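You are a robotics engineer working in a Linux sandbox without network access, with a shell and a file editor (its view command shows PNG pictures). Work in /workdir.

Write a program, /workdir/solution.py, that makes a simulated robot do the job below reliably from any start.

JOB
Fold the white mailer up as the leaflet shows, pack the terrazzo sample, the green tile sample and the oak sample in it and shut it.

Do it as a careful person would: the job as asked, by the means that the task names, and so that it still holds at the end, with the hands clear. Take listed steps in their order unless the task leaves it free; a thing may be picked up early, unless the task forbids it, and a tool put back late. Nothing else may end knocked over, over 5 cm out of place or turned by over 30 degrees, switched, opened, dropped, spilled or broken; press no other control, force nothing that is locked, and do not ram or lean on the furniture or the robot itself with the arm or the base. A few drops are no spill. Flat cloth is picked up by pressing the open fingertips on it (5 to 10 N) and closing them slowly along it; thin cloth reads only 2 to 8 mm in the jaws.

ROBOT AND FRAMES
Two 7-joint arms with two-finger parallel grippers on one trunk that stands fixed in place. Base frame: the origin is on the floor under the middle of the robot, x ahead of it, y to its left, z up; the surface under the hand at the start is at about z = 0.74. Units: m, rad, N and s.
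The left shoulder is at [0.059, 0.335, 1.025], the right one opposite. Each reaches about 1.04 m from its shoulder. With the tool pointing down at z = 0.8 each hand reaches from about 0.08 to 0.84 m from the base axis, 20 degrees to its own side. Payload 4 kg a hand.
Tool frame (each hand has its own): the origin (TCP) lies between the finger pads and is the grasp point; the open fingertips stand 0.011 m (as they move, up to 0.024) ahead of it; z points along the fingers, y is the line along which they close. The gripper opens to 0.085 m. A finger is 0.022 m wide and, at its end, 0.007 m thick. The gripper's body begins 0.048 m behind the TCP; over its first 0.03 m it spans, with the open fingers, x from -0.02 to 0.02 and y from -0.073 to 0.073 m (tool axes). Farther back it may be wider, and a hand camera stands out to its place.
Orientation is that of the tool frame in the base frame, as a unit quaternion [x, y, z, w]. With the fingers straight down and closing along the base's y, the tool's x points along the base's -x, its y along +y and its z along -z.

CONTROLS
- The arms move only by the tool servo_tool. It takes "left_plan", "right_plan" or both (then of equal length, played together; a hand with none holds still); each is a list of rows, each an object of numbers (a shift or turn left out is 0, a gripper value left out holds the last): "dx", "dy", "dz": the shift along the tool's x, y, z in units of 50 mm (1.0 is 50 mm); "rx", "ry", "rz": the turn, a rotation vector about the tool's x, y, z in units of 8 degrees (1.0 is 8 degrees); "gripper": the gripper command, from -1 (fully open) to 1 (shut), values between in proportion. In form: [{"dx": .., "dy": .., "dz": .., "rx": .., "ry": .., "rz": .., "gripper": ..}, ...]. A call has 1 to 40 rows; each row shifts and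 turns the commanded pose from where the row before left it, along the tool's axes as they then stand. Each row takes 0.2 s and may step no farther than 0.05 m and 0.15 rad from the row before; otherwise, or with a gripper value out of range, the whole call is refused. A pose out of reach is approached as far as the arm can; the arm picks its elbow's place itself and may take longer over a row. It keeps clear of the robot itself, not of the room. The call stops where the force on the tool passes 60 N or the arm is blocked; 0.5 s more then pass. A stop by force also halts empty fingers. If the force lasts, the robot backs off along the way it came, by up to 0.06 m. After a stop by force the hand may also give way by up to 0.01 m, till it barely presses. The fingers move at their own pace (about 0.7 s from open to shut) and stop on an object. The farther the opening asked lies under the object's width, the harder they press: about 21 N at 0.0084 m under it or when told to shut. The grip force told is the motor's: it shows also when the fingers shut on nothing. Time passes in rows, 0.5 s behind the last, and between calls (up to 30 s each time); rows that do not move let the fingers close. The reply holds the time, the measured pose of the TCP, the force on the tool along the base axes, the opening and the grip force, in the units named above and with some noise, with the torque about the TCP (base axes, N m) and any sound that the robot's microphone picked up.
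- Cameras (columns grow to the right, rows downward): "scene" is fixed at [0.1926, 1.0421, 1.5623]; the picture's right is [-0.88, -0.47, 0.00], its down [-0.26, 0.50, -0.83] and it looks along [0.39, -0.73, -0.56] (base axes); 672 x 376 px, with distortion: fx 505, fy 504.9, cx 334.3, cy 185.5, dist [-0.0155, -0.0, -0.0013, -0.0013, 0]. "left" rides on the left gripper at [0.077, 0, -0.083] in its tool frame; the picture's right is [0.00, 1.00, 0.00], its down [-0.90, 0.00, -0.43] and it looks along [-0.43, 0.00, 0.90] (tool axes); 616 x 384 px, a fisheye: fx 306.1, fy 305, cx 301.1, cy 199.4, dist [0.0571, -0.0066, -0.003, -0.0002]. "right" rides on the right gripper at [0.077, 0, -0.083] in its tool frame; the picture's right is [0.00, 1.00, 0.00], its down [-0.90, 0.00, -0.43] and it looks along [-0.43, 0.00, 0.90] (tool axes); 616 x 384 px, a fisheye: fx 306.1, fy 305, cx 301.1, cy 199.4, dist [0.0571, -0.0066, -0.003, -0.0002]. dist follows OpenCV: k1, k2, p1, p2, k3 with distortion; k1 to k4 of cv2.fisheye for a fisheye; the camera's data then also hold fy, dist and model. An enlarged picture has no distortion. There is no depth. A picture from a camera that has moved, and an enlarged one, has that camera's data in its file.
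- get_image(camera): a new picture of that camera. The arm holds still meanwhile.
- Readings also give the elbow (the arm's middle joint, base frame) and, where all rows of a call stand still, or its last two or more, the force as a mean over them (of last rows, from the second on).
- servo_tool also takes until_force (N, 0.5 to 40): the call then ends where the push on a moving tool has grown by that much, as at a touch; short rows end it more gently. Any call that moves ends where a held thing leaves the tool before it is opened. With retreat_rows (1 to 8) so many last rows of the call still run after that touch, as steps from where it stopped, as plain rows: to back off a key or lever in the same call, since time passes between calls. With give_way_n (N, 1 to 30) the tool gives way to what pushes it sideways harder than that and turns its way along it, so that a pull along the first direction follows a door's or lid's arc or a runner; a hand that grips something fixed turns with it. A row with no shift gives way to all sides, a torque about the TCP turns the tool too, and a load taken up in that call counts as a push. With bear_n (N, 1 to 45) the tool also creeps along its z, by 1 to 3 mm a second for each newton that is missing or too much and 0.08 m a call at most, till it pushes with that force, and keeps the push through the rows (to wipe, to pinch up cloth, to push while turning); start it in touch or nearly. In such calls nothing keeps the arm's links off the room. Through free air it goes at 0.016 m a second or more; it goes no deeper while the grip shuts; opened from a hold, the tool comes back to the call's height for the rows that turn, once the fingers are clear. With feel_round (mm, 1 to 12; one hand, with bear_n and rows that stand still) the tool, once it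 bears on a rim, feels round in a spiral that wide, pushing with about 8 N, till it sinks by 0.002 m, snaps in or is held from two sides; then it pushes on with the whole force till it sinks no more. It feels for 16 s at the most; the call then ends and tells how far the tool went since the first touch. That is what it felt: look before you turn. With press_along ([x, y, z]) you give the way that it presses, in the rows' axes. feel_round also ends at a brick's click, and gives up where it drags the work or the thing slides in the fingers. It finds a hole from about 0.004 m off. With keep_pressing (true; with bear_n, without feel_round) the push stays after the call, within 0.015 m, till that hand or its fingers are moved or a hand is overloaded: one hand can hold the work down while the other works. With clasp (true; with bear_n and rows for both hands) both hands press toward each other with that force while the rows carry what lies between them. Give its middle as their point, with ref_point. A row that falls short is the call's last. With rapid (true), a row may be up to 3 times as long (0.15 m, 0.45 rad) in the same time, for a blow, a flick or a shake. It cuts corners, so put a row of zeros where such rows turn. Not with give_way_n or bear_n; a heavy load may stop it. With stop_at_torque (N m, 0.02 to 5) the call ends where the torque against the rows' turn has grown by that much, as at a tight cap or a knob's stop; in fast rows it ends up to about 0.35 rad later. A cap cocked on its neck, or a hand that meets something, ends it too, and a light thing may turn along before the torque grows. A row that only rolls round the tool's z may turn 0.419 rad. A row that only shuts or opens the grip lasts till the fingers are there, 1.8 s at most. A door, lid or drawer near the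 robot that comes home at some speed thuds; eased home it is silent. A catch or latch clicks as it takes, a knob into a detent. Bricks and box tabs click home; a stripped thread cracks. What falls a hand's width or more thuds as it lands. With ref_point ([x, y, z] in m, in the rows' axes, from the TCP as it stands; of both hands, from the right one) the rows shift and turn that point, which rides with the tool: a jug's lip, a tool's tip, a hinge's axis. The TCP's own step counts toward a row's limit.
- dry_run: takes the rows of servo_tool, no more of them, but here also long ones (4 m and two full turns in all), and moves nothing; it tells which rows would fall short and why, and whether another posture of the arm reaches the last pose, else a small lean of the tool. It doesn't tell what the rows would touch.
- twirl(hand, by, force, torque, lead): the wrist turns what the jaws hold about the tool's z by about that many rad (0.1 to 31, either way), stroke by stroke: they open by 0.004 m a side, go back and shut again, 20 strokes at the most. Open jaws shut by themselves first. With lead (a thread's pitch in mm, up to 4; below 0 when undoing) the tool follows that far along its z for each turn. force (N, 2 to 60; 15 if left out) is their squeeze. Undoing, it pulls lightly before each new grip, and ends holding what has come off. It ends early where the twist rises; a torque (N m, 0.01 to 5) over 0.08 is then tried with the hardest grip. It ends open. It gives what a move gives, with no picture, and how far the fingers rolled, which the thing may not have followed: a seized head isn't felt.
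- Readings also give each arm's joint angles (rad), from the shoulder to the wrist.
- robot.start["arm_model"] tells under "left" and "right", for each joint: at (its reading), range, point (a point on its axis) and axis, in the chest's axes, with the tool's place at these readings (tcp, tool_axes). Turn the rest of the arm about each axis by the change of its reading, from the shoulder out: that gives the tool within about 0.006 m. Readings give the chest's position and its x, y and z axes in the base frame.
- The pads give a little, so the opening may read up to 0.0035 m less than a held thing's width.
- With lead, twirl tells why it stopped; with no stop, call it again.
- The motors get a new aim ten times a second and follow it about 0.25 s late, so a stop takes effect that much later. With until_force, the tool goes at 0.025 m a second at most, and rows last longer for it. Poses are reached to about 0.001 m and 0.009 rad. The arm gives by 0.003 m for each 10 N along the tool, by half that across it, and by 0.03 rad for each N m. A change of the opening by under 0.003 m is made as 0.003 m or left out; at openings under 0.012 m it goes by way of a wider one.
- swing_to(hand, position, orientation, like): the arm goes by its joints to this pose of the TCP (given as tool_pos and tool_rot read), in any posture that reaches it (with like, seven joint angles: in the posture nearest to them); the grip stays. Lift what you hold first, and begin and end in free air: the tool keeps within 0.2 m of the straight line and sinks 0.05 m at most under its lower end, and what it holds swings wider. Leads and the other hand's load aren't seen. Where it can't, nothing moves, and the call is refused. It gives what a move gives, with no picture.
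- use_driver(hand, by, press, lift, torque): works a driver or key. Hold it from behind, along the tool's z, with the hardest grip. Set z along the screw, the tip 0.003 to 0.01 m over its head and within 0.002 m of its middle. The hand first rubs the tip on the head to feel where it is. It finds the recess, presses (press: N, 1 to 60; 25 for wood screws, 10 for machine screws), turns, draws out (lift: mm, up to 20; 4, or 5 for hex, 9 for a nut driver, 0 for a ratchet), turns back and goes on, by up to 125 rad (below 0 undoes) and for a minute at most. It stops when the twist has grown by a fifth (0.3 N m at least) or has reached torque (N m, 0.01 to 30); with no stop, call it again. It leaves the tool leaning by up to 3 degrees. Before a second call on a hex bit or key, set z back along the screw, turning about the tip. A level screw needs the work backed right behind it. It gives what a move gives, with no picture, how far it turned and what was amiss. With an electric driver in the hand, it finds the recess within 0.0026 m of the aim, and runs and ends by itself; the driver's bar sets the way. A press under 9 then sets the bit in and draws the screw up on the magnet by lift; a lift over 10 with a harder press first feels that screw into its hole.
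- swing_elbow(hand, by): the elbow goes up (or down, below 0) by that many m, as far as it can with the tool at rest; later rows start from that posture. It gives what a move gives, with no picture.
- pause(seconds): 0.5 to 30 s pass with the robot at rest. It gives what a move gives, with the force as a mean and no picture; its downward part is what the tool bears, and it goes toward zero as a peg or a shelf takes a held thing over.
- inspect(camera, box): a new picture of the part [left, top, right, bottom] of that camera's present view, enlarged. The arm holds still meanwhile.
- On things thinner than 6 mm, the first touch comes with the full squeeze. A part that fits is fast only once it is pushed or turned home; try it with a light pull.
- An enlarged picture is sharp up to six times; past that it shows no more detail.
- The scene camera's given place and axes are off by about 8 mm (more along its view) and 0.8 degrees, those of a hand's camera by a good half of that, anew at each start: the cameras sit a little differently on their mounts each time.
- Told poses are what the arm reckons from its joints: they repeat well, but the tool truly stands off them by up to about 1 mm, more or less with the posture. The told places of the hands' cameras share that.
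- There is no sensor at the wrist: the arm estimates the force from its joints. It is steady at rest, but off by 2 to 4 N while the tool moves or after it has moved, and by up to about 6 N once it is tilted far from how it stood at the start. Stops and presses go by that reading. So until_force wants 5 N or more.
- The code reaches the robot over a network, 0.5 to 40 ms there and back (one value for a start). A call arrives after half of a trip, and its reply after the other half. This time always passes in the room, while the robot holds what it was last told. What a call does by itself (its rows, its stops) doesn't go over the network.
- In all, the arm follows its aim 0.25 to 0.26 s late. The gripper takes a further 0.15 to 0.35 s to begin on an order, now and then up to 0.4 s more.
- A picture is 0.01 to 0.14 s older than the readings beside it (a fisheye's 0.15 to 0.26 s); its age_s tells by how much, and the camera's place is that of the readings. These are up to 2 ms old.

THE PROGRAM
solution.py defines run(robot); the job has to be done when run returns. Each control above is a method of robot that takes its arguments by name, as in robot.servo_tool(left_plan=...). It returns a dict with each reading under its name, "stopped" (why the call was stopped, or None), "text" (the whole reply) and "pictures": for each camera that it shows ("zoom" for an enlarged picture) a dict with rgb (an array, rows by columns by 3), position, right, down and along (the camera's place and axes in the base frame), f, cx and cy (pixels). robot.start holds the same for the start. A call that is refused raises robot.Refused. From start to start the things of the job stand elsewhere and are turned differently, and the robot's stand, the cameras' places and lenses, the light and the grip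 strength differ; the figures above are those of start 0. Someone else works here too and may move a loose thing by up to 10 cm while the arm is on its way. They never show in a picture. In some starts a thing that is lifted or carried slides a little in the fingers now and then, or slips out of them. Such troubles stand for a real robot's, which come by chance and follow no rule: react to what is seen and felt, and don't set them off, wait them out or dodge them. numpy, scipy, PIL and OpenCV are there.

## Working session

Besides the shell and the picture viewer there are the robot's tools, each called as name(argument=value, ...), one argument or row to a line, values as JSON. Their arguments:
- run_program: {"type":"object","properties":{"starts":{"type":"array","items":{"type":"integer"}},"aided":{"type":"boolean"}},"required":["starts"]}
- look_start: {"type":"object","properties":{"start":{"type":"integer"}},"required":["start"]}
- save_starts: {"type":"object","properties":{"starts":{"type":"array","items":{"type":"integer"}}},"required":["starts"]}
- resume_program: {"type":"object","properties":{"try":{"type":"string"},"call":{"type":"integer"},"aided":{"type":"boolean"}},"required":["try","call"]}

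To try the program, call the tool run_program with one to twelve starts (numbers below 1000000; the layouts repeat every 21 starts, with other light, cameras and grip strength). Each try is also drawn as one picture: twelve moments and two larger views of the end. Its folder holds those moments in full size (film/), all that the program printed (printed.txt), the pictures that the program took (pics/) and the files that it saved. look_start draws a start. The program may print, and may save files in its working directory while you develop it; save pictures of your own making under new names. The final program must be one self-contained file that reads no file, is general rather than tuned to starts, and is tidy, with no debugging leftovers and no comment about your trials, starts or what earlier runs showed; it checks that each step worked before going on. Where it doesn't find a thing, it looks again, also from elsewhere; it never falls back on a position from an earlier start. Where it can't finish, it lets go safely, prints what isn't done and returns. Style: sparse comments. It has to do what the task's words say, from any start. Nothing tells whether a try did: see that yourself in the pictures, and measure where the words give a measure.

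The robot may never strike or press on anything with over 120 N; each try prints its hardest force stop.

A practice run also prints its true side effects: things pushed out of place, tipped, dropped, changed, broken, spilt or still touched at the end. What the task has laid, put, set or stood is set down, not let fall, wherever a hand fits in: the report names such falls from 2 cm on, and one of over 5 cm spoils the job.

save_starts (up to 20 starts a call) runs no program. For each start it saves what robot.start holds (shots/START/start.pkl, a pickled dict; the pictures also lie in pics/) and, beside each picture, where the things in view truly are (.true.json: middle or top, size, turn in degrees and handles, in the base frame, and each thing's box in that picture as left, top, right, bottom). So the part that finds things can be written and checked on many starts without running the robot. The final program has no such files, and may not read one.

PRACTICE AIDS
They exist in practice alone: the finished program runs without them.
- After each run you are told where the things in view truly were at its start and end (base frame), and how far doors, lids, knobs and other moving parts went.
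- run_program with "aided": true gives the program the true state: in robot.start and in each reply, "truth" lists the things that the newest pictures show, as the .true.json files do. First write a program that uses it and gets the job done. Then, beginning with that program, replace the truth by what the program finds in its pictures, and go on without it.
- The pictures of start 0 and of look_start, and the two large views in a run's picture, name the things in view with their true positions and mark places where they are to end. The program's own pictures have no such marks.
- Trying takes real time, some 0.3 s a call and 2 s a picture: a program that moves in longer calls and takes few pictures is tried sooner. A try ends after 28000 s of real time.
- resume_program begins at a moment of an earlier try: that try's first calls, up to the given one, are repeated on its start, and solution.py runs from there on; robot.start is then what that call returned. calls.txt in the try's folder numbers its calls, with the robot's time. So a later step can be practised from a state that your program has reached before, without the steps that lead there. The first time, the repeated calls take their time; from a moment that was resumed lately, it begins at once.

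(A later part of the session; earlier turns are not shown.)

```bash
cd /workdir; cat src/c_eyes.py src/d_plan.py
```

```text
# ---------------------------------------------------------------- seeing

TABLE_Z = 740.0
SAMPLES = {'terrazzo': (100, 52, 16), 'green tile': (105, 50, 16), 'oak': (110, 52, 16)}
BLOOM = .55  # pixels by which bright card seems to swell
RIDGE = 1.2
CELL = 4.0
GRID = np.stack(np.meshgrid(np.arange(240, 1060, CELL), np.arange(-680, 680, CELL), indexing='ij'), -1)


def raster(polygons, corner=GRID[0, 0], shape=GRID.shape[:2]):
    mask = np.zeros(shape, np.uint8)
    for polygon in polygons:
        cells = (np.asarray(polygon)[:, :2] - corner) / CELL
        cv2.fillPoly(mask, [np.round(16 * cells[:, ::-1]).astype(np.int32)], 1, shift=4)
    return mask


def lifted(outline, z=0.0):
    outline = np.asarray(outline, float)
    return np.concatenate([outline, np.full(outline.shape[:-1] + (1,), z)], -1)


def oblong(length, width, z=0.0):
    return lifted(both_sides([(length / 2, -width / 2), (length / 2, width / 2)]), z)


BLANK = [lifted(panel[3]) for panel in PANELS.values()]


class View:
    """A picture of a hand's camera. mount corrects the camera's told place and axes."""

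    def __init__(self, picture, side, mount):
        self.side, self.mount = side, mount
        self.rgb = picture['rgb'].astype(np.float32)
        self.origin = 1000 * np.array(picture['position'])
        self.R = np.column_stack([picture[name] for name in ('right', 'down', 'along')])
        self.centre, self.focal = vec(picture['cx'], picture['cy']), vec(picture['f'], picture['fy'])
        self.lens = np.r_[np.array(picture['dist'])[::-1], 1]
        bright = cv2.blur(self.rgb.max(2), (3, 3))
        bright /= np.median(bright[:240])
        dim = cv2.connectedComponents(cv2.morphologyEx(np.uint8(bright < .36), cv2.MORPH_OPEN, np.ones((7, 7))))[1]
        black = cv2.morphologyEx(np.uint8(bright < .17), cv2.MORPH_OPEN, np.ones((7, 7)))
        grippers = black | (np.isin(dim, dim[-1]) & (dim > 0))
        self.clear = np.float32(cv2.dilate(grippers, np.ones((23, 23))) == 0)

    def balance(self, white):
        """level is high on card, lit or shaded, and low on the brown of the table and of cut edges."""
        self.white = white
        self.level = np.float32(2.5 * self.rgb[..., 2] / white[2] - 1.5 * self.rgb[..., 0] / white[0])

    def eye(self):
        return self.origin + self.R @ self.mount[:3]

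    def project(self, points, mount=None):
        mount = self.mount if mount is None else mount
        twist = Rotation.from_rotvec(mount[3:], degrees=True).as_matrix()
        local = ((points - self.origin) @ self.R - mount[:3]) @ twist
        radius = np.maximum(np.hypot(local[..., 0], local[..., 1]), 1e-9)
        angle = np.minimum(np.arctan2(radius, local[..., 2]), 1.4)
        scale = angle * np.polyval(self.lens, angle ** 2) / radius
        return self.centre + self.focal * local[..., :2] * scale[..., None]

    @staticmethod
    def read(image, pixels):
        return cv2.remap(image, np.float32(pixels), None, cv2.INTER_LINEAR, borderMode=cv2.BORDER_CONSTANT)

    def colour(self, pixels):
        return np.log((self.read(self.rgb, pixels) + 1) / self.white)

    def covered(self, polygons):
        mask = np.zeros(self.rgb.shape[:2], np.uint8)
        for polygon in polygons:
            outline = np.linspace(polygon, np.roll(polygon, -1, 0), 4, endpoint=False, axis=1).reshape(-1, 3)
            cv2.fillPoly(mask, [np.round(self.project(outline)).astype(np.int32)], 1)
        return np.float32(cv2.dilate(mask, np.ones((3, 3))))

    def from_above(self, height):
        """The colours of a level plane on GRID, and where they are seen."""
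        pixels = self.project(lifted(GRID, TABLE_Z + height))
        return self.read(self.rgb, pixels), self.read(self.clear, pixels) > .99


def search(evidence, polygons, yaws, rim):
    """Finds the place where the evidence is high in the polygons and low round them."""
    size = int(max(np.linalg.norm(polygon, axis=1).max() for polygon in polygons) / CELL) + rim + 2
    padded = np.pad(np.float32(evidence), size)
    best = -np.inf, None
    for yaw in yaws:
        inside = raster([polygon @ turn(EZ, yaw).T for polygon in polygons], -size * CELL, (2 * size + 1,) * 2)
        around = cv2.dilate(inside, np.ones((2 * rim + 1,) * 2)) - inside
        score = cv2.matchTemplate(padded, np.float32(inside / inside.sum() - around / around.sum()) / 2, cv2.TM_CCORR)
        cell = np.unravel_index(score.argmax(), score.shape)
        if score[cell] > best[0]:
            best = score[cell], Place(*GRID[cell], yaw, TABLE_Z)
    return best


def blend(maps):
    return sum(value * weight for value, weight in maps) / np.maximum(sum(weight * 1. for _, weight in maps), .01)


def make_edges():
    """Points along the outlines of both faces: panel, point, way out of it, normal, crease (the base for a cut)."""
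    rows = []
    flat = [np.float32(panel[3]) for panel in PANELS.values()]
    for index, outline in enumerate(flat):
        for a, b in zip(outline, np.roll(outline, -1, 0)):
            out = unit((b[1] - a[1], a[0] - b[0]))
            out *= np.sign(out @ (a - outline.mean(0)))
            count = int(np.linalg.norm(b - a) / 6)
            for t in (np.arange(count) + .5) / max(count, 1):
                p = a + t * (b - a)
                notch_or_tab = abs(p[0]) < 14 and p[1] < -120 or abs(p[1]) < 14 and abs(p[0]) > 236
                beyond = tuple(map(float, p + .6 * out))
                crease = max([max(index, other) for other, shape in enumerate(flat)
                              if cv2.pointPolygonTest(shape, beyond, False) >= 0], default=0)
                if not notch_or_tab:
                    rows += [(index, (*p, z), (*out, 0), (0, 0, face), crease) for z, face in ((0, -1), (CARD, 1))]
    return [np.array(column) for column in zip(*rows)]


EDGE_PANEL, EDGE_POINT, EDGE_OUT, EDGE_NORMAL, EDGE_CREASE = make_edges()


class Shape:
    """The mailer at a place, with its creases at some angles."""

    def __init__(self, place, angles):
        self.place, self.angles = place, angles
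        frames = fold(angles).values()
        self.R = np.array([place.R @ R for R, _ in frames])
        self.t = np.array([place.world(t) for _, t in frames])
        self.ridge = np.clip(-EDGE_NORMAL[:, 2] * vec(*[angles.get(name, 0) for name in PANELS])[EDGE_CREASE], 0, 90)
        self.points = self.turned(EDGE_POINT + RIDGE * sin(self.ridge)[:, None] * EDGE_OUT) + self.t[EDGE_PANEL]

    def turned(self, vectors):
        return np.einsum('nij,nj->ni', self.R[EDGE_PANEL], vectors)

    def latched(self, side):
        return self.angles.get(('top', side), 0) > 80

    def hidden(self):
        inside = ['tuck', ('wing', 1), ('wing', -1)] if self.angles.get('lid', 0) > 80 else []
        return inside + [(ear, side) for side in HAND if self.latched(side) for ear in ('front ear', 'back ear')]

    def polygons(self):
        return [(panel + (0, 0, CARD / 2)) @ R.T + t for panel, R, t in zip(BLANK, self.R, self.t)]

    def depth(self, eye, targets, own):
        """How far behind each target its ray meets another panel than its own."""
        nearest = np.full(len(targets), np.inf)
        for index, (panel, R, t) in enumerate(zip(BLANK, self.R, self.t)):
            start, ray = (eye - t) @ R, (targets - eye) @ R
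            share = (CARD / 2 - start[2]) / (ray[:, 2] + 1e-9)
            offset = (start + share[:, None] * ray)[:, None] - panel
            side = np.roll(panel, -1, 0) - panel
            area = side[:, 0] * offset[..., 1] - side[:, 1] * offset[..., 0]
            inside = ((area >= 0).all(1) | (area <= 0).all(1)) & (share > 0) & (own != index)
            nearest = np.minimum(nearest, np.where(inside, share, np.inf))
        return (nearest - 1) * np.linalg.norm(targets - eye, axis=1)

    def edges(self, view, unknown=()):
        """The outline points where the level drops in a view: their numbers, pixels, and the way of the drop."""
        eye, normal, out = view.eye(), self.turned(EDGE_NORMAL), self.turned(EDGE_OUT)
        sight = eye - self.points
        sight /= np.linalg.norm(sight, axis=1, keepdims=True)
        face, cut = (normal * sight).sum(1) > .2, (EDGE_CREASE == 0) & ((out * sight).sum(1) > .4)
        lit = (self.ridge > 50) & (normal[:, 2] > .8)
        pixels = view.project(self.points)
        known = np.array([not set(lineage(name)) & {*unknown, *self.hidden()} for name in PANELS])[EDGE_PANEL]
        which = np.flatnonzero((face | cut) & known & (view.read(view.clear, pixels[None])[0] > .99))
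        points, pixels, out, normal, own = (column[which] for column in (self.points, pixels, out, normal, EDGE_PANEL))
        face, cut = face[which, None], cut[which, None]
        along = view.project(points + np.cross(normal, out)) - pixels
        step = along[:, ::-1] * (1, -1) / np.linalg.norm(along, axis=1, keepdims=True)
        step *= np.sign((step * (view.project(points + np.where(cut, -normal, out)) - pixels)).sum(1, keepdims=True))
        card_beside = self.depth(eye, points + np.where(face, 5 * out, 2 * normal), own) < 1e6
        free = ((self.depth(eye, points - np.where(cut, .5, 3) * out, own) > 0)
                & np.where(face[:, 0], cut[:, 0] | lit[which] | ~card_beside, card_beside))
        return which[free], pixels[free], step[free]

    def support(self, views, unknown=()):
        """By how much the pictures speak for this shape rather than against it."""
        drops = [steps_across(view, pixels, step, 1.5)[1].max(1)
                 for view in views for _, pixels, step in [self.edges(view, unknown)] if len(pixels)]
        return sum((np.clip(drop / .25, 0, 1) - .45).sum() for drop in drops)

    def bent(self, angles):
        return Shape(self.place, {**self.angles, **angles})


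def steps_across(view, pixels, step, window):
    """How much darker it gets at each offset along step; the offsets are half a pixel apart."""
    offsets = np.arange(-window - 1.5, window + 1.6, .5)
    line = pixels[:, None] + (offsets[:, None] + BLOOM) * step[:, None]
    along = step[:, None, ::-1] * (1, -1)
    level = sum(view.read(view.level, line + k * along) for k in (-1.5, -.5, .5, 1.5)) / 4
    mean = (level[:, :-2] + level[:, 1:-1] + level[:, 2:]) / 3
    return offsets[3:-3], mean[:, :-4] - mean[:, 4:]


def fit(views, shape, spreads, windows, calibrate=False, unknown=()):
    """Moves the mailer's outline onto the edges in the pictures. spreads tells how unsure each angle is."""
    names = list(spreads)
    mounts = {view.side: view.mount for view in views} if calibrate else {}
    x = np.r_[shape.place.x, shape.place.y, shape.place.yaw, [shape.angles.get(name, 0) for name in names]]
    count = len(x)
    prior = np.r_[x, np.zeros(6 * len(mounts))]
    spread = np.r_[15, 15, 5, [spreads[name] for name in names], [5, 5, 5, .6, .6, .6] * len(mounts)]
    x = np.concatenate([x, *mounts.values()])

    def shape_of(x):
        return Shape(Place(*x[:3], shape.place.z), {**shape.angles, **dict(zip(names, x[3:]))})

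    for window in windows:
        now = shape_of(x)
        nudged = [shape_of(x + .1 * e).points for e in np.eye(len(x))[:count]]
        slopes, misses, weights = [], [], []
        for view in views:
            which, pixels, step = now.edges(view, unknown)
            if not len(which):
                continue
            offsets, drop = steps_across(view, pixels, step, window)
            peak = np.clip((drop * np.exp(-.5 * (offsets / window) ** 2)).argmax(1), 1, len(offsets) - 2)
            a, b, c = (drop[np.arange(len(peak)), peak + k] for k in (-1, 0, 1))
            misses.append(offsets[peak] + np.clip(.25 * (c - a) / np.maximum(2 * b - a - c, 1e-6), -.5, .5))
            weights.append(np.clip(b / .25, 0, 1) ** 2)
            moved = [view.project(points[which]) for points in nudged]
            for side in mounts:
                moved += [view.project(now.points[which], view.mount + .1 * e * (side == view.side)) for e in np.eye(6)]
            slopes.append(((np.array(moved) - pixels) * step).sum(2).T / .1)
        if not slopes:
            return shape, 0
        slopes, misses, weights = map(np.concatenate, (slopes, misses, weights))
        change = np.zeros(len(x))
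        for scale in np.geomspace(window, max(window / 6, .5), 5):
            w = weights / (1 + ((misses - slopes @ change) / scale) ** 2) / (3 * scale) ** 2
            normal = slopes.T @ (slopes * w[:, None]) + np.diag(spread ** -2.)
            change = np.linalg.solve(normal, slopes.T @ (w * misses) + (prior - x) / spread ** 2)
        x = x + change
        for mount, value in zip(mounts.values(), x[count:].reshape(-1, 6)):
            mount[:] = value
    return shape_of(x), np.mean(weights * (abs(misses) < 1.2))


def locate(views, shape, unknown):
    """Searches a wide area for a mailer of this shape."""
    moves = np.stack(np.meshgrid(*[np.arange(-130, 131, 10)] * 2, 0), -1).reshape(-1, 1, 3)
    probes = []
    for view in views:
        which, out = shape.edges(view, unknown)[0], shape.turned(EDGE_OUT)
        which = which[shape.depth(view.eye(), (shape.points + 12 * out)[which], EDGE_PANEL[which]) > 1e6][::3]
        rims = [shape.place.local((shape.points + k * out)[which]) for k in (-8, 8)]
        probes += [(view, cv2.blur(view.level, (5, 5)), rims)] * (len(which) > 0)
    best = 0, shape.place
    for yaw in shape.place.yaw + np.arange(-48, 49, 4):
        place, score = Place(shape.place.x, shape.place.y, yaw, TABLE_Z), np.zeros(len(moves))
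        for view, level, rims in probes:
            inner, outer = (view.project(place.world(points) + moves) for points in rims)
            drop = np.clip(view.read(level, inner) - view.read(level, outer), -.3, .3)
            score += (drop * view.read(view.clear, outer)).sum(1)
        if score.max() > best[0]:
            best = score.max(), Place(*(place.o + moves[score.argmax(), 0])[:2], yaw, TABLE_Z)
    return Shape(best[1], shape.angles)


def follow(views, shape, ranges, trusting=False):
    """Finds the mailer again. ranges holds the least and the greatest angle of the creases that may have changed.

    They are sought in turn; those still to come are left out or, if trusting, taken as expected.
    """
    expected, unknown = shape.angles, set() if trusting else set(ranges)
    shape, _ = fit(views, shape, {}, (14, 14, 10, 6, 4, 3), unknown=ranges)
    for _ in range(2):
        for name, (low, high) in ranges.items():
            unknown.discard(name)
            angles = sweep(low, high, 2.5)
            support = vec(*[shape.bent({name: angle}).support(views, unknown) for angle in angles])
            shape = shape.bent({name: angles[np.argmax(support - np.minimum(abs(angles - expected[name]) / 10, 3))]})
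        spreads = {name: 4 if abs(angle) > 8 else 1 for name, angle in shape.angles.items()}
        for side in filter(shape.latched, HAND):
            spreads = {name: spread for name, spread in spreads.items() if name[1] != side or name[0] == 'wing'}
            spreads.update(front=1, back=1)
        shape, match = fit(views, shape, spreads, (6, 4, 2))
    return shape, match


def find(views, guess, ranges):
    fits = [follow(views, guess, ranges)]
    if fits[0][1] < .55:
        fits += follow(views, guess, ranges, True), follow(views, locate(views, guess, ranges), ranges, True)
        print('   find', *['%.2f %.0f' % (m, s.support(views)) for s, m in fits])  #dev
    return max(fits, key=lambda found: found[0].support(views))


def table_edge(views):
    """Where the brown of the table begins, or None."""
    rise = []
    for view in views:
        rgb, seen = view.from_above(0)
        colour = np.log((rgb + 1) / view.white)
        seen &= (colour[..., 2] < -.25) & (abs(GRID[..., 1]) < 480)
        brown = colour[..., 0] - colour[..., 2]
        rise.append([np.median((brown[i:i + 5].mean(0) - brown[i - 5:i].mean(0))[columns]) if columns.sum() > 20 else 0
                     for i in range(5, 80) for columns in [seen[i - 5:i + 5].all(0)]])
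    rise = np.max(rise, 0)
    return GRID[5 + rise.argmax(), 0, 0] - CELL / 2 if rise.max() > .06 else None


def likeness(name, colour):
    """From -1 to 1 for each face of a sample: how much colours, as logarithms of their share of white, are its."""
    red, green, blue = np.moveaxis(colour, -1, 0)
    clay = np.minimum((red - blue - .45) * 8, (red - 2 * green + blue - .02) * 20)
    return np.clip({'terrazzo': [(green + .25) * 10],
                    'green tile': [(green - red - .05) * 14, clay],
                    'oak': [np.minimum((1.5 * red - blue - .2) * 10, (red + .6) * 8)]}[name], -1, 1)


class Eyes:
    def __init__(self, rig):
        self.rig = rig
        self.mounts = {side: np.zeros(6) for side in HAND}
        self.white = {}

    def views(self, sides=HAND):
        self.rig.pause(.5)
        views = [View(self.rig.picture(HAND[side]), side, self.mounts[side]) for side in sides]
        for view in views:
            if view.side not in self.white:
                rgb, seen = view.from_above(CARD)
                near = rgb[seen & (abs(GRID[..., 0] - 620) < 230) & (abs(GRID[..., 1]) < 380)]
                self.white[view.side] = np.median(near[near[:, 2] >= np.percentile(near[:, 2], 88)], 0)
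            view.balance(self.white[view.side])
        return views

    @staticmethod
    def blank(views, calibrate=False):
        evidence = blend([(np.clip((rgb[..., 2] / view.white[2] - .8) * 10, -1, 1), seen)
                          for view in views for rgb, seen in [view.from_above(CARD)]])
        score, place = search(evidence, BLANK, range(0, 360, 3), 5)
        if score > .6:
            shape, match = fit(views, Shape(place, {}), {}, (12, 8, 4, 3, 2), calibrate)
            return shape if match > .3 else None

    @staticmethod
    def sample(name, views, others):
        """The place of a sample on the table, or None. What the polygons of other things cover is left out."""
        maps = []
        for view in views:
            pixels = view.project(lifted(GRID, TABLE_Z + SAMPLES[name][2]))
            covered = view.read(view.covered(others), pixels) > .5
            maps.append((np.where(covered, -1, likeness(name, view.colour(pixels))),
                         np.where(covered, .1, 1) * (view.read(view.clear, pixels) > .99)))
        outline = [oblong(*SAMPLES[name][:2])]
        for evidence in blend(maps):
            _, place = search(evidence, outline, range(0, 180, 9), 3)
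            score, place = search(evidence, outline, place.yaw + np.arange(-6, 7, 1.5), 3)
            print('   sample', name, round(float(score), 2), place.x, place.y, place.yaw)  #dev
            if score > .62:
                return place

    @staticmethod
    def packed(name, view, box, top):
        """The middle of the topmost sample in the box, in the box's frame, or None."""
        points = lifted(GRID, TABLE_Z + top)
        inside = (abs(box.local(points)[..., :2]) < (84, 50)).all(-1)
        evidence = np.where(inside, likeness(name, view.colour(view.project(points))).max(0), -1)
        score, place = search(evidence, [oblong(*SAMPLES[name][:2])], box.yaw + sweep(-28, 28, 4), 3)
        print('   packed', name, round(float(score), 2), box.local(place.o), round(wrap(place.yaw - box.yaw)))  #dev
        return box.local(place.o)[:2] if score > .5 else None

# ---------------------------------------------------------------- making room

MIDDLE = 40  # the blank turns in the least room about this Y
WORK_ROOM = [oblong(620, 230), oblong(320, 420) + (0, 80, 0)]
UPRIGHT_REACH = 700
HULL = np.array([(x, y, z) for xs, ys, z in (
    ((-11, 11), (-54, -40, 40, 54), 16),  # fingertips
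    ((-20, 20), range(-72, 73, 18), -48),  # knuckles
    (range(-56, 101, 17), (-17, 0, 17), -86),  # camera
    ((40, 60, 80), (-45, 45), -135)) for x in xs for y in ys])


def side_of(point):
    return 1 if point[1] < 0 else -1


def from_shoulder(points, side):
    return np.asarray(points)[..., :2] - vec(59, -335 * side)


def rim(name, place):
    corners = place.world(oblong(*SAMPLES[name][:2]))
    return np.concatenate([np.linspace(a, b, 8, endpoint=False) for a, b in zip(corners, np.roll(corners, -1, 0))])


class Room:
    """Tells how far points are from some polygons."""

    def __init__(self, polygons):
        self.field = CELL * ndimage.distance_transform_edt(raster(polygons) == 0)

    def __call__(self, points):
        cells = np.round((points[..., :2] - GRID[0, 0]) / CELL).astype(int)
        return self.field[tuple(np.moveaxis(np.clip(cells, 0, np.array(self.field.shape) - 1), -1, 0))]


def plan_slide(mailer, goal, samples):
    """Strokes that slide the mailer to the goal, the room they take and the samples in their way."""
    here, outline = Room(mailer.polygons()), [mailer.place.local(panel) for panel in mailer.polygons()]
    start, goal = mailer.place.moved(0, MIDDLE), goal.moved(0, MIDDLE)
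    angle = wrap(goal.yaw - start.yaw)
    stops = [start, goal]
    if abs(angle) > 62:
        stops[1:] = [Place(goal.x, goal.y, start.yaw + a, goal.z) for a in sweep(0, angle, 60)]
        if start.distance(goal) < 25:
            del stops[1]
    plans = []
    for lags in ((1, 1, 1), (1, 4, 4), (4, 1, 4), (1, 1, 4), (4, 1, 1)):
        strokes = [[a.toward(b, t ** vec(*lags)).moved(0, -MIDDLE) for t in np.linspace(0, 1, 17)]
                   for a, b in zip(stops, stops[1:])]
        swept = [place.world(panel) for stroke in strokes for place in stroke for panel in outline]
        room = Room(swept)
        plans.append((strokes, swept, [name for name, place in samples.items() for points in [rim(name, place)]
                                       if (room(points) < np.minimum(here(points) - 5, 12)).any()]))
    return min(plans, key=lambda plan: len(plan[2]))


def clearance(pose, mailer):
    """How close an upright hand comes to the mailer on its way down to a pose."""
    hull = pose.p + HULL @ pose.R.T
    gaps = np.linalg.norm(hull[:, None, :2] - mailer.points[:, :2], axis=2)
    return gaps[mailer.points[:, 2] > hull[:, None, 2] - 10].min(initial=60)


def grip_on(name, place, mailer):
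    """The hand's pose on the top of a sample, clear of the mailer and with its camera clear of its forearm."""
    def merit(pose):
        bearing = np.degrees(split(pose.R, side_of(place.o))[3])
        return clearance(pose, mailer) - 1000 * (not -40 < bearing < 300) - 20 * (not 5 < bearing < 290) - bearing / 50

    return max((place(tip_at((0, 0, 6), axes(-EZ, end * EX), SAMPLES[name][1])) for end in (1, -1)), key=merit)


def lies_well(name, samples, mailer):
    """Whether a sample is out of the way of the folding and can be picked up."""
    place = samples[name]
    points = rim(name, place)
    if all(map(mailer.latched, HAND)):
        free = clearance(grip_on(name, place, mailer), mailer) > 12
    else:
        free = Room([mailer.place.world(part) for part in WORK_ROOM])(points).min() > 0
    return (free and all(Room([rim(other, at)])(points).min() > 26 for other, at in samples.items() if other != name)
            and np.linalg.norm(from_shoulder(place.o, side_of(place.o))) < UPRIGHT_REACH)


def drag_options(name, samples, mailer, obstacles, swept, edge):
    """Costs and places of straight drags to where a sample lies well, or at least out of swept."""
    place, side = samples[name], side_of(samples[name].o)
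    points = rim(name, place)
    others = [rim(other, at) for other, at in samples.items() if other != name]
    goals = GRID[::3, ::3].reshape(-1, 2)
    goals = goals[(goals[:, 0] > edge + 75) & (goals[:, 0] < max(edge + 340, place.x))
                  & (side * goals[:, 1] < 0) & (abs(goals[:, 1]) < max(440, abs(place.y)))]
    shifts = lifted(goals - place.o[:2])
    there = points + shifts[:, None]

    def lack(polygons, margin):
        return np.maximum(margin - Room(polygons)(there).min(1), 0)

    unfit = (lack([mailer.world(part) for part in WORK_ROOM], 18) + lack(others, 45)
             + np.maximum(np.linalg.norm(from_shoulder(goals, side), axis=1) - UPRIGHT_REACH + 20, 0))
    if swept:
        unfit = lack(swept, 28) + lack(others, 20) + 3 * (unfit > 0)
    room = Room(obstacles + others)
    way = points + shifts[:, None, None] * np.linspace(0, 1, 16)[:, None, None]
    rub = np.maximum(np.minimum(room(points), 10) - room(way), 0).mean(2).sum(1)
    costs = 100 + np.linalg.norm(shifts, axis=1) + 60 * (rub + unfit)
    options = []
    for _ in range(8):
        best = costs.argmin()
        options.append((costs[best], Place(*goals[best], place.yaw, place.z)))
        costs[np.linalg.norm(goals - goals[best], axis=1) < 60] = np.inf
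    return options


def plan_drag(names, samples, *surroundings):
    """The next drag toward getting the named samples placed; it may move another one out of their way."""
    plans = []
    for name in samples:
        for cost, goal in drag_options(name, samples, *surroundings):
            after = {**samples, name: goal}
            rest = [drag_options(other, after, *surroundings)[0][0] for other in names if other != name]
            plans.append((1.05 * cost + sum(rest), name, goal))
    return min(plans, key=lambda plan: plan[0])[1:]
```

View /workdir/runs/074_start68/film.png

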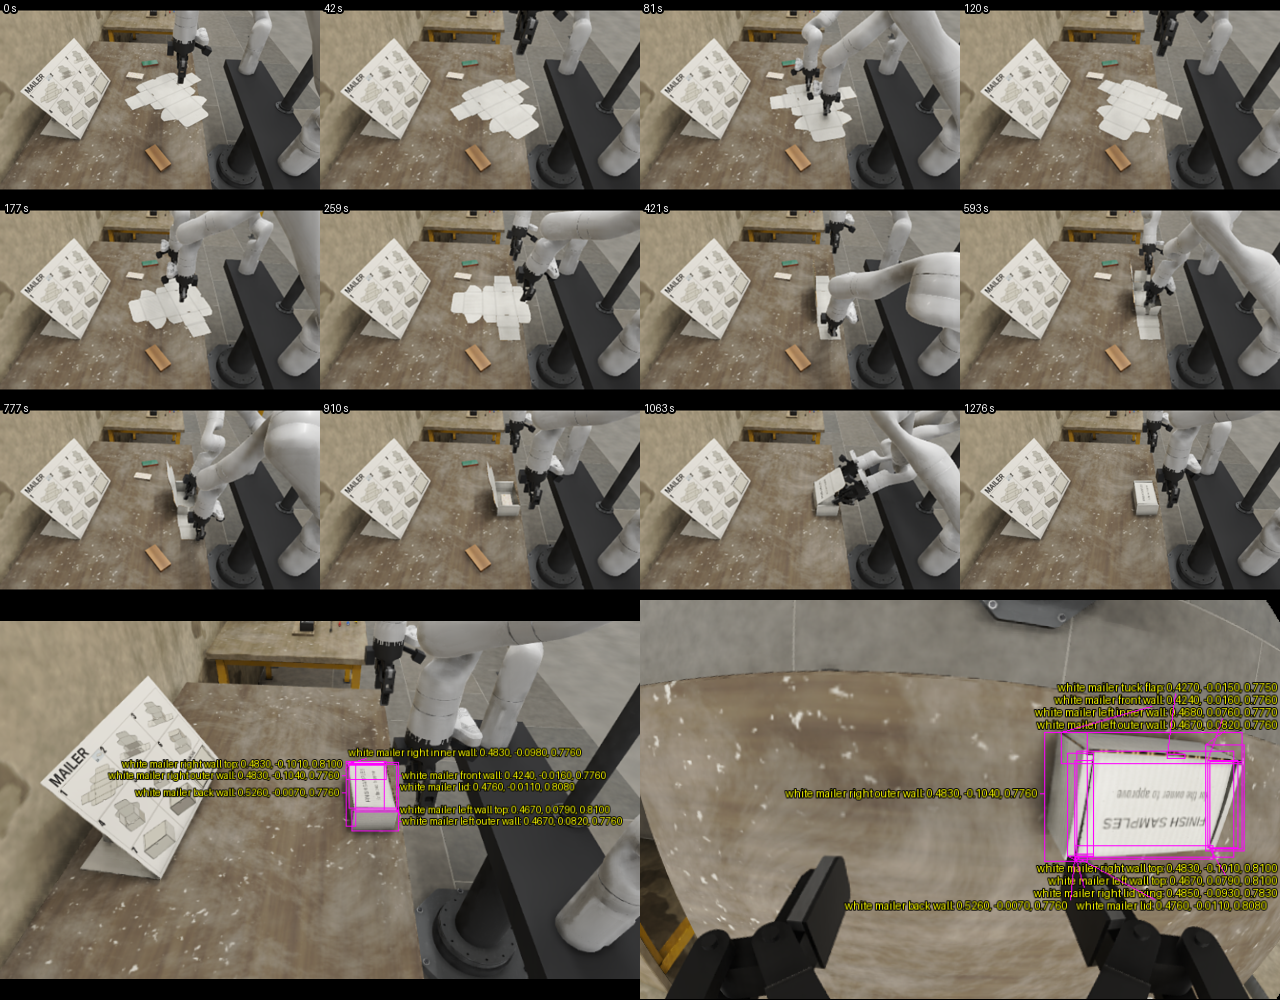

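```bash
cd /workdir; dev/b; wc -l solution.py; awk 'length>120' solution.py | head; grep -n 'print(\|#dev\|record(\|\.note(\|\.feel(\|open(' solution.py; grep -c '#' solution.py; python3 -m pyflakes solution.py 2>&1 | head; cp solution.py tmp/final_075.py
```

```text
1553 solution.py
1406:            print(f'Backing off: {trouble}.')
1549:            print(f'Stopped: {trouble}. Not done:', ', '.join(task for task, _ in steps[index:]))
1553:    print('The mailer is folded, packed and shut.')
15
python3.13: No module named pyflakes
```

run_program(
  starts=[69,70,71,72,73,74,75,76,77,78,79,80],
)

```text
start 69: the program ran to its end; ended at 1159 s after 506 calls; force stops 0; side effects: none; picture: runs/075_start69/film.png
truly, at the start (base frame, m): white mailer middle [0.603, 0.078, 0.741], turned -86.0 degrees; terrazzo sample middle [0.732, -0.317, 0.748], turned 46.0 degrees; white mailer inside top [0.607, 0.078, 0.743], turned -86.0 degrees; green tile sample middle [0.491, -0.307, 0.748], turned 61.0 degrees; oak sample middle [0.738, 0.282, 0.748], turned -71.0 degrees; white mailer left front ear middle [0.512, 0.185, 0.741], turned to -0.0 degrees (shut 90.0, open 0.0); white mailer front wall middle [0.518, 0.073, 0.741], turned to 0.0 degrees (shut 90.0, open 0.0); white mailer right inner wall middle [0.616, -0.124, 0.741], turned to -0.0 degrees (shut 90.0, open 0.0); white mailer right wall top middle [0.614, -0.087, 0.741], turned to -0.0 degrees (shut 90.0, open 0.0); white mailer right front ear middle [0.526, -0.04, 0.741], turned to -0.0 degrees (shut 90.0, open 0.0); white mailer left outer wall middle [0.595, 0.206, 0.741], turned to -0.0 degrees (shut 90.0, open 0.0); white mailer left wall top middle [0.593, 0.244,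 0.741], turned to -0.0 degrees (shut 90.0, open 0.0); white mailer right outer wall middle [0.611, -0.05, 0.741], turned to -0.0 degrees (shut 90.0, open 0.0); white mailer left inner wall middle [0.591, 0.28, 0.741], turned to -0.0 degrees (shut 90.0, open 0.0); white mailer left back ear middle [0.681, 0.196, 0.741], turned to 0.0 degrees (shut 90.0, open 0.0); white mailer back wall middle [0.689, 0.083, 0.741], turned to -0.0 degrees (shut 90.0, open 0.0)
truly, at the end (base frame, m): white mailer right wall top middle [0.485, -0.091, 0.81], turned to 93.4 degrees (shut 90.0, open 0.0); white mailer left wall top middle [0.486, 0.089, 0.81], turned to 93.2 degrees (shut 90.0, open 0.0); white mailer right outer wall middle [0.485, -0.094, 0.776], turned to 89.6 degrees (shut 90.0, open 0.0); white mailer right lid wing middle [0.487, -0.084, 0.783], turned to 88.3 degrees (shut 90.0, open 0.0); white mailer left outer wall middle [0.486, 0.093, 0.776], turned to 89.6 degrees (shut 90.0, open 0.0); white mailer left lid wing middle [0.488, 0.082, 0.783], turned to 88.3 degrees (shut 90.0, open 0.0); white mailer right inner wall middle [0.485, -0.088, 0.776], turned to 86.8 degrees (shut 90.0, open 0.0); white mailer left inner wall middle [0.486, 0.086, 0.776], turned to 87.0 degrees (shut 90.0, open 0.0); white mailer lid middle [0.486, -0.001, 0.808], turned to 91.5 degrees (shut 90.0, open 0.0); white mailer front wall middle [0.434, -0.001, 0.776], turned to 89.3 degrees (shut 90.0, open 0.0); white mailer tuck flap middle [0.437, -0.001, 0.775], turned to 88.1 degrees (shut 90.0, open 0.0); white mailer back wall middle [0.536, -0.001, 0.776], turned to 91.1 degrees (shut 90.0, open 0.0)
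truly, parts that move: white mailer left front ear turns from 90 (shut) to 0 (open) degrees: -0 at the start, -27.9 to 143.8 on the way, 89.5 at the end; white mailer front wall turns from 90 (shut) to 0 (open) degrees: 0 at the start, 0 to 147 on the way, 89.3 at the end; white mailer right inner wall turns from 90 (shut) to 0 (open) degrees: -0 at the start, -0 to 125.4 on the way, 86.8 at the end; white mailer right wall top turns from 90 (shut) to 0 (open) degrees: -0 at the start, -0.4 to 93.6 on the way, 93.4 at the end; white mailer right front ear turns from 90 (shut) to 0 (open) degrees: -0 at the start, -27.9 to 145.6 on the way, 89.5 at the end; white mailer left outer wall turns from 90 (shut) to 0 (open) degrees: -0 at the start, -1.9 to 90.4 on the way, 89.6 at the end; white mailer left wall top turns from 90 (shut) to 0 (open) degrees: -0 at the start, -0.6 to 93.4 on the way, 93.2 at the end; white mailer right outer wall turns from 90 (shut) to 0 (open) degrees: -0 at the start, -0 to 90.4 on the way, 89.6 at the end
The mailer is folded, packed and shut.

start 70: the program ran to its end; ended at 1284 s after 562 calls; force stops 0; side effects: none; picture: runs/075_start70/film.png
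truly, at the start (base frame, m): white mailer middle [0.566, -0.042, 0.741], turned -110.0 degrees; terrazzo sample middle [0.477, -0.421, 0.748], turned 93.0 degrees; white mailer inside top [0.57, -0.043, 0.743], turned -110.0 degrees; green tile sample middle [0.7, -0.388, 0.748], turned -164.0 degrees; oak sample middle [0.86, 0.109, 0.748], turned -140.0 degrees; white mailer right inner wall middle [0.498, -0.233, 0.741], turned to -0.0 degrees (shut 90.0, open 0.0); white mailer right wall top middle [0.51, -0.198, 0.741], turned to -0.0 degrees (shut 90.0, open 0.0); white mailer right outer wall middle [0.523, -0.163, 0.741], turned to -0.0 degrees (shut 90.0, open 0.0); white mailer right back ear middle [0.608, -0.176, 0.741], turned to 0.0 degrees (shut 90.0, open 0.0); white mailer left front ear middle [0.524, 0.092, 0.741], turned to -0.0 degrees (shut 90.0, open 0.0); white mailer right lid wing middle [0.69, -0.2, 0.741], turned to 0.0 degrees (shut 90.0, open 0.0); white mailer front wall middle [0.485, -0.013, 0.741], turned to 0.0 degrees (shut 90.0, open 0.0); white mailer right front ear middle [0.448, -0.12, 0.741], turned to -0.0 degrees (shut 90.0, open 0.0); white mailer left outer wall middle [0.608, 0.079, 0.741], turned to -0.0 degrees (shut 90.0, open 0.0); white mailer left wall top middle [0.621, 0.114, 0.741], turned to -0.0 degrees (shut 90.0, open 0.0); white mailer left inner wall middle [0.633, 0.149, 0.741], turned to -0.0 degrees (shut 90.0, open 0.0)
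truly, at the end (base frame, m): white mailer left wall top middle [0.495, 0.083, 0.811], turned to 88.9 degrees (shut 90.0, open 0.0); white mailer right wall top middle [0.499, -0.098, 0.81], turned to 93.4 degrees (shut 90.0, open 0.0); white mailer left outer wall middle [0.495, 0.086, 0.776], turned to 89.6 degrees (shut 90.0, open 0.0); white mailer left lid wing middle [0.497, 0.075, 0.783], turned to 88.6 degrees (shut 90.0, open 0.0); white mailer right outer wall middle [0.499, -0.101, 0.776], turned to 89.6 degrees (shut 90.0, open 0.0); white mailer right lid wing middle [0.5, -0.09, 0.783], turned to 88.6 degrees (shut 90.0, open 0.0); white mailer left inner wall middle [0.495, 0.079, 0.777], turned to 91.0 degrees (shut 90.0, open 0.0); white mailer right inner wall middle [0.498, -0.094, 0.776], turned to 86.6 degrees (shut 90.0, open 0.0); white mailer lid middle [0.497, -0.007, 0.808], turned to 91.5 degrees (shut 90.0, open 0.0); white mailer front wall middle [0.445, -0.008, 0.776], turned to 89.3 degrees (shut 90.0, open 0.0); white mailer tuck flap middle [0.448, -0.008, 0.775], turned to 88.1 degrees (shut 90.0, open 0.0); white mailer back wall middle [0.547, -0.006, 0.776], turned to 91.1 degrees (shut 90.0, open 0.0)
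truly, parts that move: white mailer right inner wall turns from 90 (shut) to 0 (open) degrees: -0 at the start, -0 to 126.3 on the way, 86.6 at the end; white mailer right wall top turns from 90 (shut) to 0 (open) degrees: -0 at the start, -0.4 to 94.6 on the way, 93.4 at the end; white mailer right outer wall turns from 90 (shut) to 0 (open) degrees: -0 at the start, -0 to 90.4 on the way, 89.6 at the end; white mailer right back ear turns from 90 (shut) to 0 (open) degrees: 0 at the start, -1 to 145.4 on the way, 89.5 at the end; white mailer left front ear turns from 90 (shut) to 0 (open) degrees: -0 at the start, -28.6 to 147.3 on the way, 89.5 at the end; white mailer right lid wing turns from 90 (shut) to 0 (open) degrees: 0 at the start, 0 to 94.2 on the way, 88.6 at the end; white mailer front wall turns from 90 (shut) to 0 (open) degrees: 0 at the start, 0 to 147.4 on the way, 89.3 at the end; white mailer right front ear turns from 90 (shut) to 0 (open) degrees: -0 at the start, -28.6 to 144.8 on the way, 89.5 at the end
Backing off: a move was cut short (stopped in row 7 (right hand): the held thing left the tool; the commanded pose is now the measured one).
The mailer is folded, packed and shut.

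start 71: the program ran to its end; ended at 1166 s after 504 calls; force stops 0; side effects: none; picture: runs/075_start71/film.png
truly, at the start (base frame, m): white mailer middle [0.545, 0.001, 0.741], turned -82.0 degrees; terrazzo sample middle [0.824, -0.17, 0.748], turned 51.0 degrees; white mailer inside top [0.549, 0.001, 0.743], turned -82.0 degrees; green tile sample middle [0.622, -0.301, 0.748], turned 170.0 degrees; oak sample middle [0.793, 0.312, 0.748], turned 171.0 degrees; white mailer left inner wall middle [0.516, 0.201, 0.741], turned to -0.0 degrees (shut 90.0, open 0.0); white mailer left wall top middle [0.521, 0.165, 0.741], turned to -0.0 degrees (shut 90.0, open 0.0); white mailer left outer wall middle [0.526, 0.127, 0.741], turned to -0.0 degrees (shut 90.0, open 0.0); white mailer left front ear middle [0.445, 0.1, 0.741], turned to -0.0 degrees (shut 90.0, open 0.0); white mailer left back ear middle [0.612, 0.124, 0.741], turned to 0.0 degrees (shut 90.0, open 0.0); white mailer left lid wing middle [0.697, 0.132, 0.741], turned to 0.0 degrees (shut 90.0, open 0.0); white mailer front wall middle [0.46, -0.012, 0.741], turned to -0.0 degrees (shut 90.0, open 0.0); white mailer back wall middle [0.63, 0.013, 0.741], turned to -0.0 degrees (shut 90.0, open 0.0); white mailer right inner wall middle [0.575, -0.2, 0.741], turned to -0.0 degrees (shut 90.0, open 0.0); white mailer right wall top middle [0.569, -0.163, 0.741], turned to -0.0 degrees (shut 90.0, open 0.0); white mailer right front ear middle [0.478, -0.123, 0.741], turned to -0.0 degrees (shut 90.0, open 0.0)
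truly, at the end (base frame, m): white mailer left wall top middle [0.513, 0.08, 0.81], turned to 93.3 degrees (shut 90.0, open 0.0); white mailer right wall top middle [0.534, -0.099, 0.81], turned to 93.4 degrees (shut 90.0, open 0.0); white mailer left outer wall middle [0.513, 0.083, 0.776], turned to 89.6 degrees (shut 90.0, open 0.0); white mailer left lid wing middle [0.516, 0.073, 0.783], turned to 88.5 degrees (shut 90.0, open 0.0); white mailer right outer wall middle [0.534, -0.103, 0.776], turned to 89.6 degrees (shut 90.0, open 0.0); white mailer right lid wing middle [0.535, -0.091, 0.783], turned to 88.7 degrees (shut 90.0, open 0.0); white mailer left inner wall middle [0.514, 0.077, 0.776], turned to 86.7 degrees (shut 90.0, open 0.0); white mailer right inner wall middle [0.533, -0.096, 0.776], turned to 86.5 degrees (shut 90.0, open 0.0); white mailer lid middle [0.524, -0.01, 0.808], turned to 91.5 degrees (shut 90.0, open 0.0); white mailer front wall middle [0.472, -0.015, 0.776], turned to 89.3 degrees (shut 90.0, open 0.0); white mailer tuck flap middle [0.475, -0.015, 0.775], turned to 88.1 degrees (shut 90.0, open 0.0); white mailer back wall middle [0.574, -0.004, 0.776], turned to 91.1 degrees (shut 90.0, open 0.0)
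truly, parts that move: white mailer left inner wall turns from 90 (shut) to 0 (open) degrees: -0 at the start, -0 to 128.7 on the way, 86.7 at the end; white mailer left wall top turns from 90 (shut) to 0 (open) degrees: -0 at the start, -0.5 to 94.9 on the way, 93.3 at the end; white mailer left outer wall turns from 90 (shut) to 0 (open) degrees: -0 at the start, -1.6 to 90.4 on the way, 89.6 at the end; white mailer left front ear turns from 90 (shut) to 0 (open) degrees: -0 at the start, -27.4 to 147.2 on the way, 89.5 at the end; white mailer left back ear turns from 90 (shut) to 0 (open) degrees: 0 at the start, -10.9 to 145 on the way, 89.5 at the end; white mailer left lid wing turns from 90 (shut) to 0 (open) degrees: 0 at the start, 0 to 93.1 on the way, 88.5 at the end; white mailer front wall turns from 90 (shut) to 0 (open) degrees: -0 at the start, -0 to 146.4 on the way, 89.3 at the end; white mailer back wall turns from 90 (shut) to 0 (open) degrees: -0 at the start, -0 to 97.9 on the way, 91.1 at the end
The mailer is folded, packed and shut.

start 72: the program ran to its end; ended at 1130 s after 492 calls; force stops 0; side effects: none; picture: runs/075_start72/film.png
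truly, at the start (base frame, m): white mailer middle [0.548, 0.025, 0.741], turned -80.0 degrees; terrazzo sample middle [0.817, -0.083, 0.748], turned -52.0 degrees; white mailer inside top [0.552, 0.026, 0.743], turned -80.0 degrees; green tile sample middle [0.689, -0.208, 0.748], turned 152.0 degrees; oak sample middle [0.757, 0.349, 0.748], turned 42.0 degrees; white mailer left inner wall middle [0.514, 0.225, 0.741], turned to 0.0 degrees (shut 90.0, open 0.0); white mailer left wall top middle [0.521, 0.188, 0.741], turned to 0.0 degrees (shut 90.0, open 0.0); white mailer left outer wall middle [0.527, 0.151, 0.741], turned to -0.0 degrees (shut 90.0, open 0.0); white mailer left back ear middle [0.613, 0.15, 0.741], turned to 0.0 degrees (shut 90.0, open 0.0); white mailer left front ear middle [0.446, 0.122, 0.741], turned to -0.0 degrees (shut 90.0, open 0.0); white mailer right inner wall middle [0.581, -0.175, 0.741], turned to 0.0 degrees (shut 90.0, open 0.0); white mailer right wall top middle [0.575, -0.139, 0.741], turned to -0.0 degrees (shut 90.0, open 0.0); white mailer left lid wing middle [0.698, 0.159, 0.741], turned to 0.0 degrees (shut 90.0, open 0.0); white mailer right front ear middle [0.483, -0.1, 0.741], turned to -0.0 degrees (shut 90.0, open 0.0); white mailer right outer wall middle [0.569, -0.101, 0.741], turned to -0.0 degrees (shut 90.0, open 0.0); white mailer back wall middle [0.633, 0.039, 0.741], turned to -0.0 degrees (shut 90.0, open 0.0)
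truly, at the end (base frame, m): white mailer right wall top middle [0.496, -0.096, 0.81], turned to 93.3 degrees (shut 90.0, open 0.0); white mailer left wall top middle [0.48, 0.084, 0.81], turned to 93.3 degrees (shut 90.0, open 0.0); white mailer right outer wall middle [0.497, -0.099, 0.776], turned to 89.6 degrees (shut 90.0, open 0.0); white mailer right lid wing middle [0.498, -0.088, 0.783], turned to 88.1 degrees (shut 90.0, open 0.0); white mailer left outer wall middle [0.48, 0.087, 0.776], turned to 89.6 degrees (shut 90.0, open 0.0); white mailer left lid wing middle [0.483, 0.077, 0.783], turned to 88.1 degrees (shut 90.0, open 0.0); white mailer right inner wall middle [0.496, -0.093, 0.776], turned to 87.1 degrees (shut 90.0, open 0.0); white mailer left inner wall middle [0.48, 0.081, 0.776], turned to 87.1 degrees (shut 90.0, open 0.0); white mailer lid middle [0.489, -0.006, 0.808], turned to 91.5 degrees (shut 90.0, open 0.0); white mailer front wall middle [0.437, -0.011, 0.776], turned to 89.3 degrees (shut 90.0, open 0.0); white mailer tuck flap middle [0.44, -0.01, 0.775], turned to 88.1 degrees (shut 90.0, open 0.0); white mailer back wall middle [0.539, -0.001, 0.776], turned to 91.1 degrees (shut 90.0, open 0.0)
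truly, parts that move: white mailer left inner wall turns from 90 (shut) to 0 (open) degrees: 0 at the start, 0 to 127.3 on the way, 87.1 at the end; white mailer left wall top turns from 90 (shut) to 0 (open) degrees: 0 at the start, -0.5 to 93.5 on the way, 93.3 at the end; white mailer left outer wall turns from 90 (shut) to 0 (open) degrees: -0 at the start, -2.1 to 90.4 on the way, 89.6 at the end; white mailer left back ear turns from 90 (shut) to 0 (open) degrees: 0 at the start, -12.9 to 143.5 on the way, 89.5 at the end; white mailer left front ear turns from 90 (shut) to 0 (open) degrees: -0 at the start, -32.6 to 146.1 on the way, 89.5 at the end; white mailer right inner wall turns from 90 (shut) to 0 (open) degrees: 0 at the start, 0 to 125 on the way, 87.1 at the end; white mailer right wall top turns from 90 (shut) to 0 (open) degrees: -0 at the start, -0.3 to 94.7 on the way, 93.3 at the end; white mailer left lid wing turns from 90 (shut) to 0 (open) degrees: 0 at the start, 0 to 94.1 on the way, 88.1 at the end
The mailer is folded, packed and shut.

start 73: the program ran to its end; ended at 1213 s after 523 calls; force stops 0; side effects: none; picture: runs/075_start73/film.png
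truly, at the start (base frame, m): white mailer middle [0.532, -0.08, 0.741], turned -79.0 degrees; terrazzo sample middle [0.89, -0.21, 0.748], turned -113.0 degrees; white mailer inside top [0.536, -0.08, 0.743], turned -79.0 degrees; green tile sample middle [0.891, -0.328, 0.748], turned -16.0 degrees; oak sample middle [0.563, 0.313, 0.748], turned -173.0 degrees; white mailer right front ear middle [0.471, -0.207, 0.741], turned to -0.0 degrees (shut 90.0, open 0.0); white mailer right wall top middle [0.564, -0.243, 0.741], turned to -0.0 degrees (shut 90.0, open 0.0); white mailer right outer wall middle [0.557, -0.206, 0.741], turned to -0.0 degrees (shut 90.0, open 0.0); white mailer right inner wall middle [0.571, -0.279, 0.741], turned to -0.0 degrees (shut 90.0, open 0.0); white mailer left inner wall middle [0.493, 0.118, 0.741], turned to -0.0 degrees (shut 90.0, open 0.0); white mailer front wall middle [0.448, -0.097, 0.741], turned to -0.0 degrees (shut 90.0, open 0.0); white mailer left wall top middle [0.5, 0.082, 0.741], turned to -0.0 degrees (shut 90.0, open 0.0); white mailer right back ear middle [0.637, -0.175, 0.741], turned to 0.0 degrees (shut 90.0, open 0.0); white mailer left outer wall middle [0.507, 0.045, 0.741], turned to -0.0 degrees (shut 90.0, open 0.0); white mailer left back ear middle [0.593, 0.047, 0.741], turned to 0.0 degrees (shut 90.0, open 0.0); white mailer back wall middle [0.617, -0.064, 0.741], turned to -0.0 degrees (shut 90.0, open 0.0)
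truly, at the end (base frame, m): white mailer left wall top middle [0.508, 0.077, 0.81], turned to 93.2 degrees (shut 90.0, open 0.0); white mailer right wall top middle [0.523, -0.102, 0.81], turned to 93.2 degrees (shut 90.0, open 0.0); white mailer left outer wall middle [0.508, 0.081, 0.776], turned to 89.6 degrees (shut 90.0, open 0.0); white mailer right outer wall middle [0.524, -0.106, 0.776], turned to 89.6 degrees (shut 90.0, open 0.0); white mailer left lid wing middle [0.511, 0.07, 0.783], turned to 88.1 degrees (shut 90.0, open 0.0); white mailer right lid wing middle [0.525, -0.095, 0.783], turned to 88.1 degrees (shut 90.0, open 0.0); white mailer left inner wall middle [0.508, 0.074, 0.776], turned to 87.2 degrees (shut 90.0, open 0.0); white mailer right inner wall middle [0.523, -0.099, 0.776], turned to 87.1 degrees (shut 90.0, open 0.0); white mailer lid middle [0.516, -0.012, 0.808], turned to 91.5 degrees (shut 90.0, open 0.0); white mailer front wall middle [0.464, -0.017, 0.776], turned to 89.3 degrees (shut 90.0, open 0.0); white mailer tuck flap middle [0.467, -0.017, 0.775], turned to 88.1 degrees (shut 90.0, open 0.0); white mailer back wall middle [0.566, -0.008, 0.776], turned to 91.1 degrees (shut 90.0, open 0.0)
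truly, parts that move: white mailer right front ear turns from 90 (shut) to 0 (open) degrees: -0 at the start, -27.9 to 144.8 on the way, 89.5 at the end; white mailer right wall top turns from 90 (shut) to 0 (open) degrees: -0 at the start, -0.3 to 93.5 on the way, 93.2 at the end; white mailer right outer wall turns from 90 (shut) to 0 (open) degrees: -0 at the start, -0 to 90.4 on the way, 89.6 at the end; white mailer right inner wall turns from 90 (shut) to 0 (open) degrees: -0 at the start, -0 to 125.1 on the way, 87.1 at the end; white mailer left inner wall turns from 90 (shut) to 0 (open) degrees: -0 at the start, -0 to 127 on the way, 87.2 at the end; white mailer front wall turns from 90 (shut) to 0 (open) degrees: -0 at the start, -0 to 147 on the way, 89.3 at the end; white mailer left wall top turns from 90 (shut) to 0 (open) degrees: -0 at the start, -0.4 to 93.5 on the way, 93.2 at the end; white mailer right back ear turns from 90 (shut) to 0 (open) degrees: 0 at the start, -1 to 143.1 on the way, 89.5 at the end
The mailer is folded, packed and shut.

start 74: the program ran to its end; ended at 1213 s after 524 calls; force stops 0; side effects: none; picture: runs/075_start74/film.png
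truly, at the start (base frame, m): white mailer middle [0.596, 0.031, 0.741], turned -70.0 degrees; terrazzo sample middle [0.762, -0.148, 0.748], turned -70.0 degrees; white mailer inside top [0.6, 0.033, 0.743], turned -70.0 degrees; green tile sample middle [0.596, -0.286, 0.748], turned -138.0 degrees; oak sample middle [0.706, 0.435, 0.748], turned -46.0 degrees; white mailer left inner wall middle [0.527, 0.222, 0.741], turned to -0.0 degrees (shut 90.0, open 0.0); white mailer left wall top middle [0.54, 0.187, 0.741], turned to -0.0 degrees (shut 90.0, open 0.0); white mailer left outer wall middle [0.553, 0.152, 0.741], turned to -0.0 degrees (shut 90.0, open 0.0); white mailer right front ear middle [0.554, -0.103, 0.741], turned to -0.0 degrees (shut 90.0, open 0.0); white mailer left front ear middle [0.478, 0.109, 0.741], turned to -0.0 degrees (shut 90.0, open 0.0); white mailer front wall middle [0.515, 0.002, 0.741], turned to 0.0 degrees (shut 90.0, open 0.0); white mailer left back ear middle [0.637, 0.166, 0.741], turned to 0.0 degrees (shut 90.0, open 0.0); white mailer right outer wall middle [0.639, -0.089, 0.741], turned to -0.0 degrees (shut 90.0, open 0.0); white mailer right wall top middle [0.652, -0.125, 0.741], turned to -0.0 degrees (shut 90.0, open 0.0); white mailer right inner wall middle [0.664, -0.16, 0.741], turned to -0.0 degrees (shut 90.0, open 0.0); white mailer left lid wing middle [0.719, 0.19, 0.741], turned to 0.0 degrees (shut 90.0, open 0.0)
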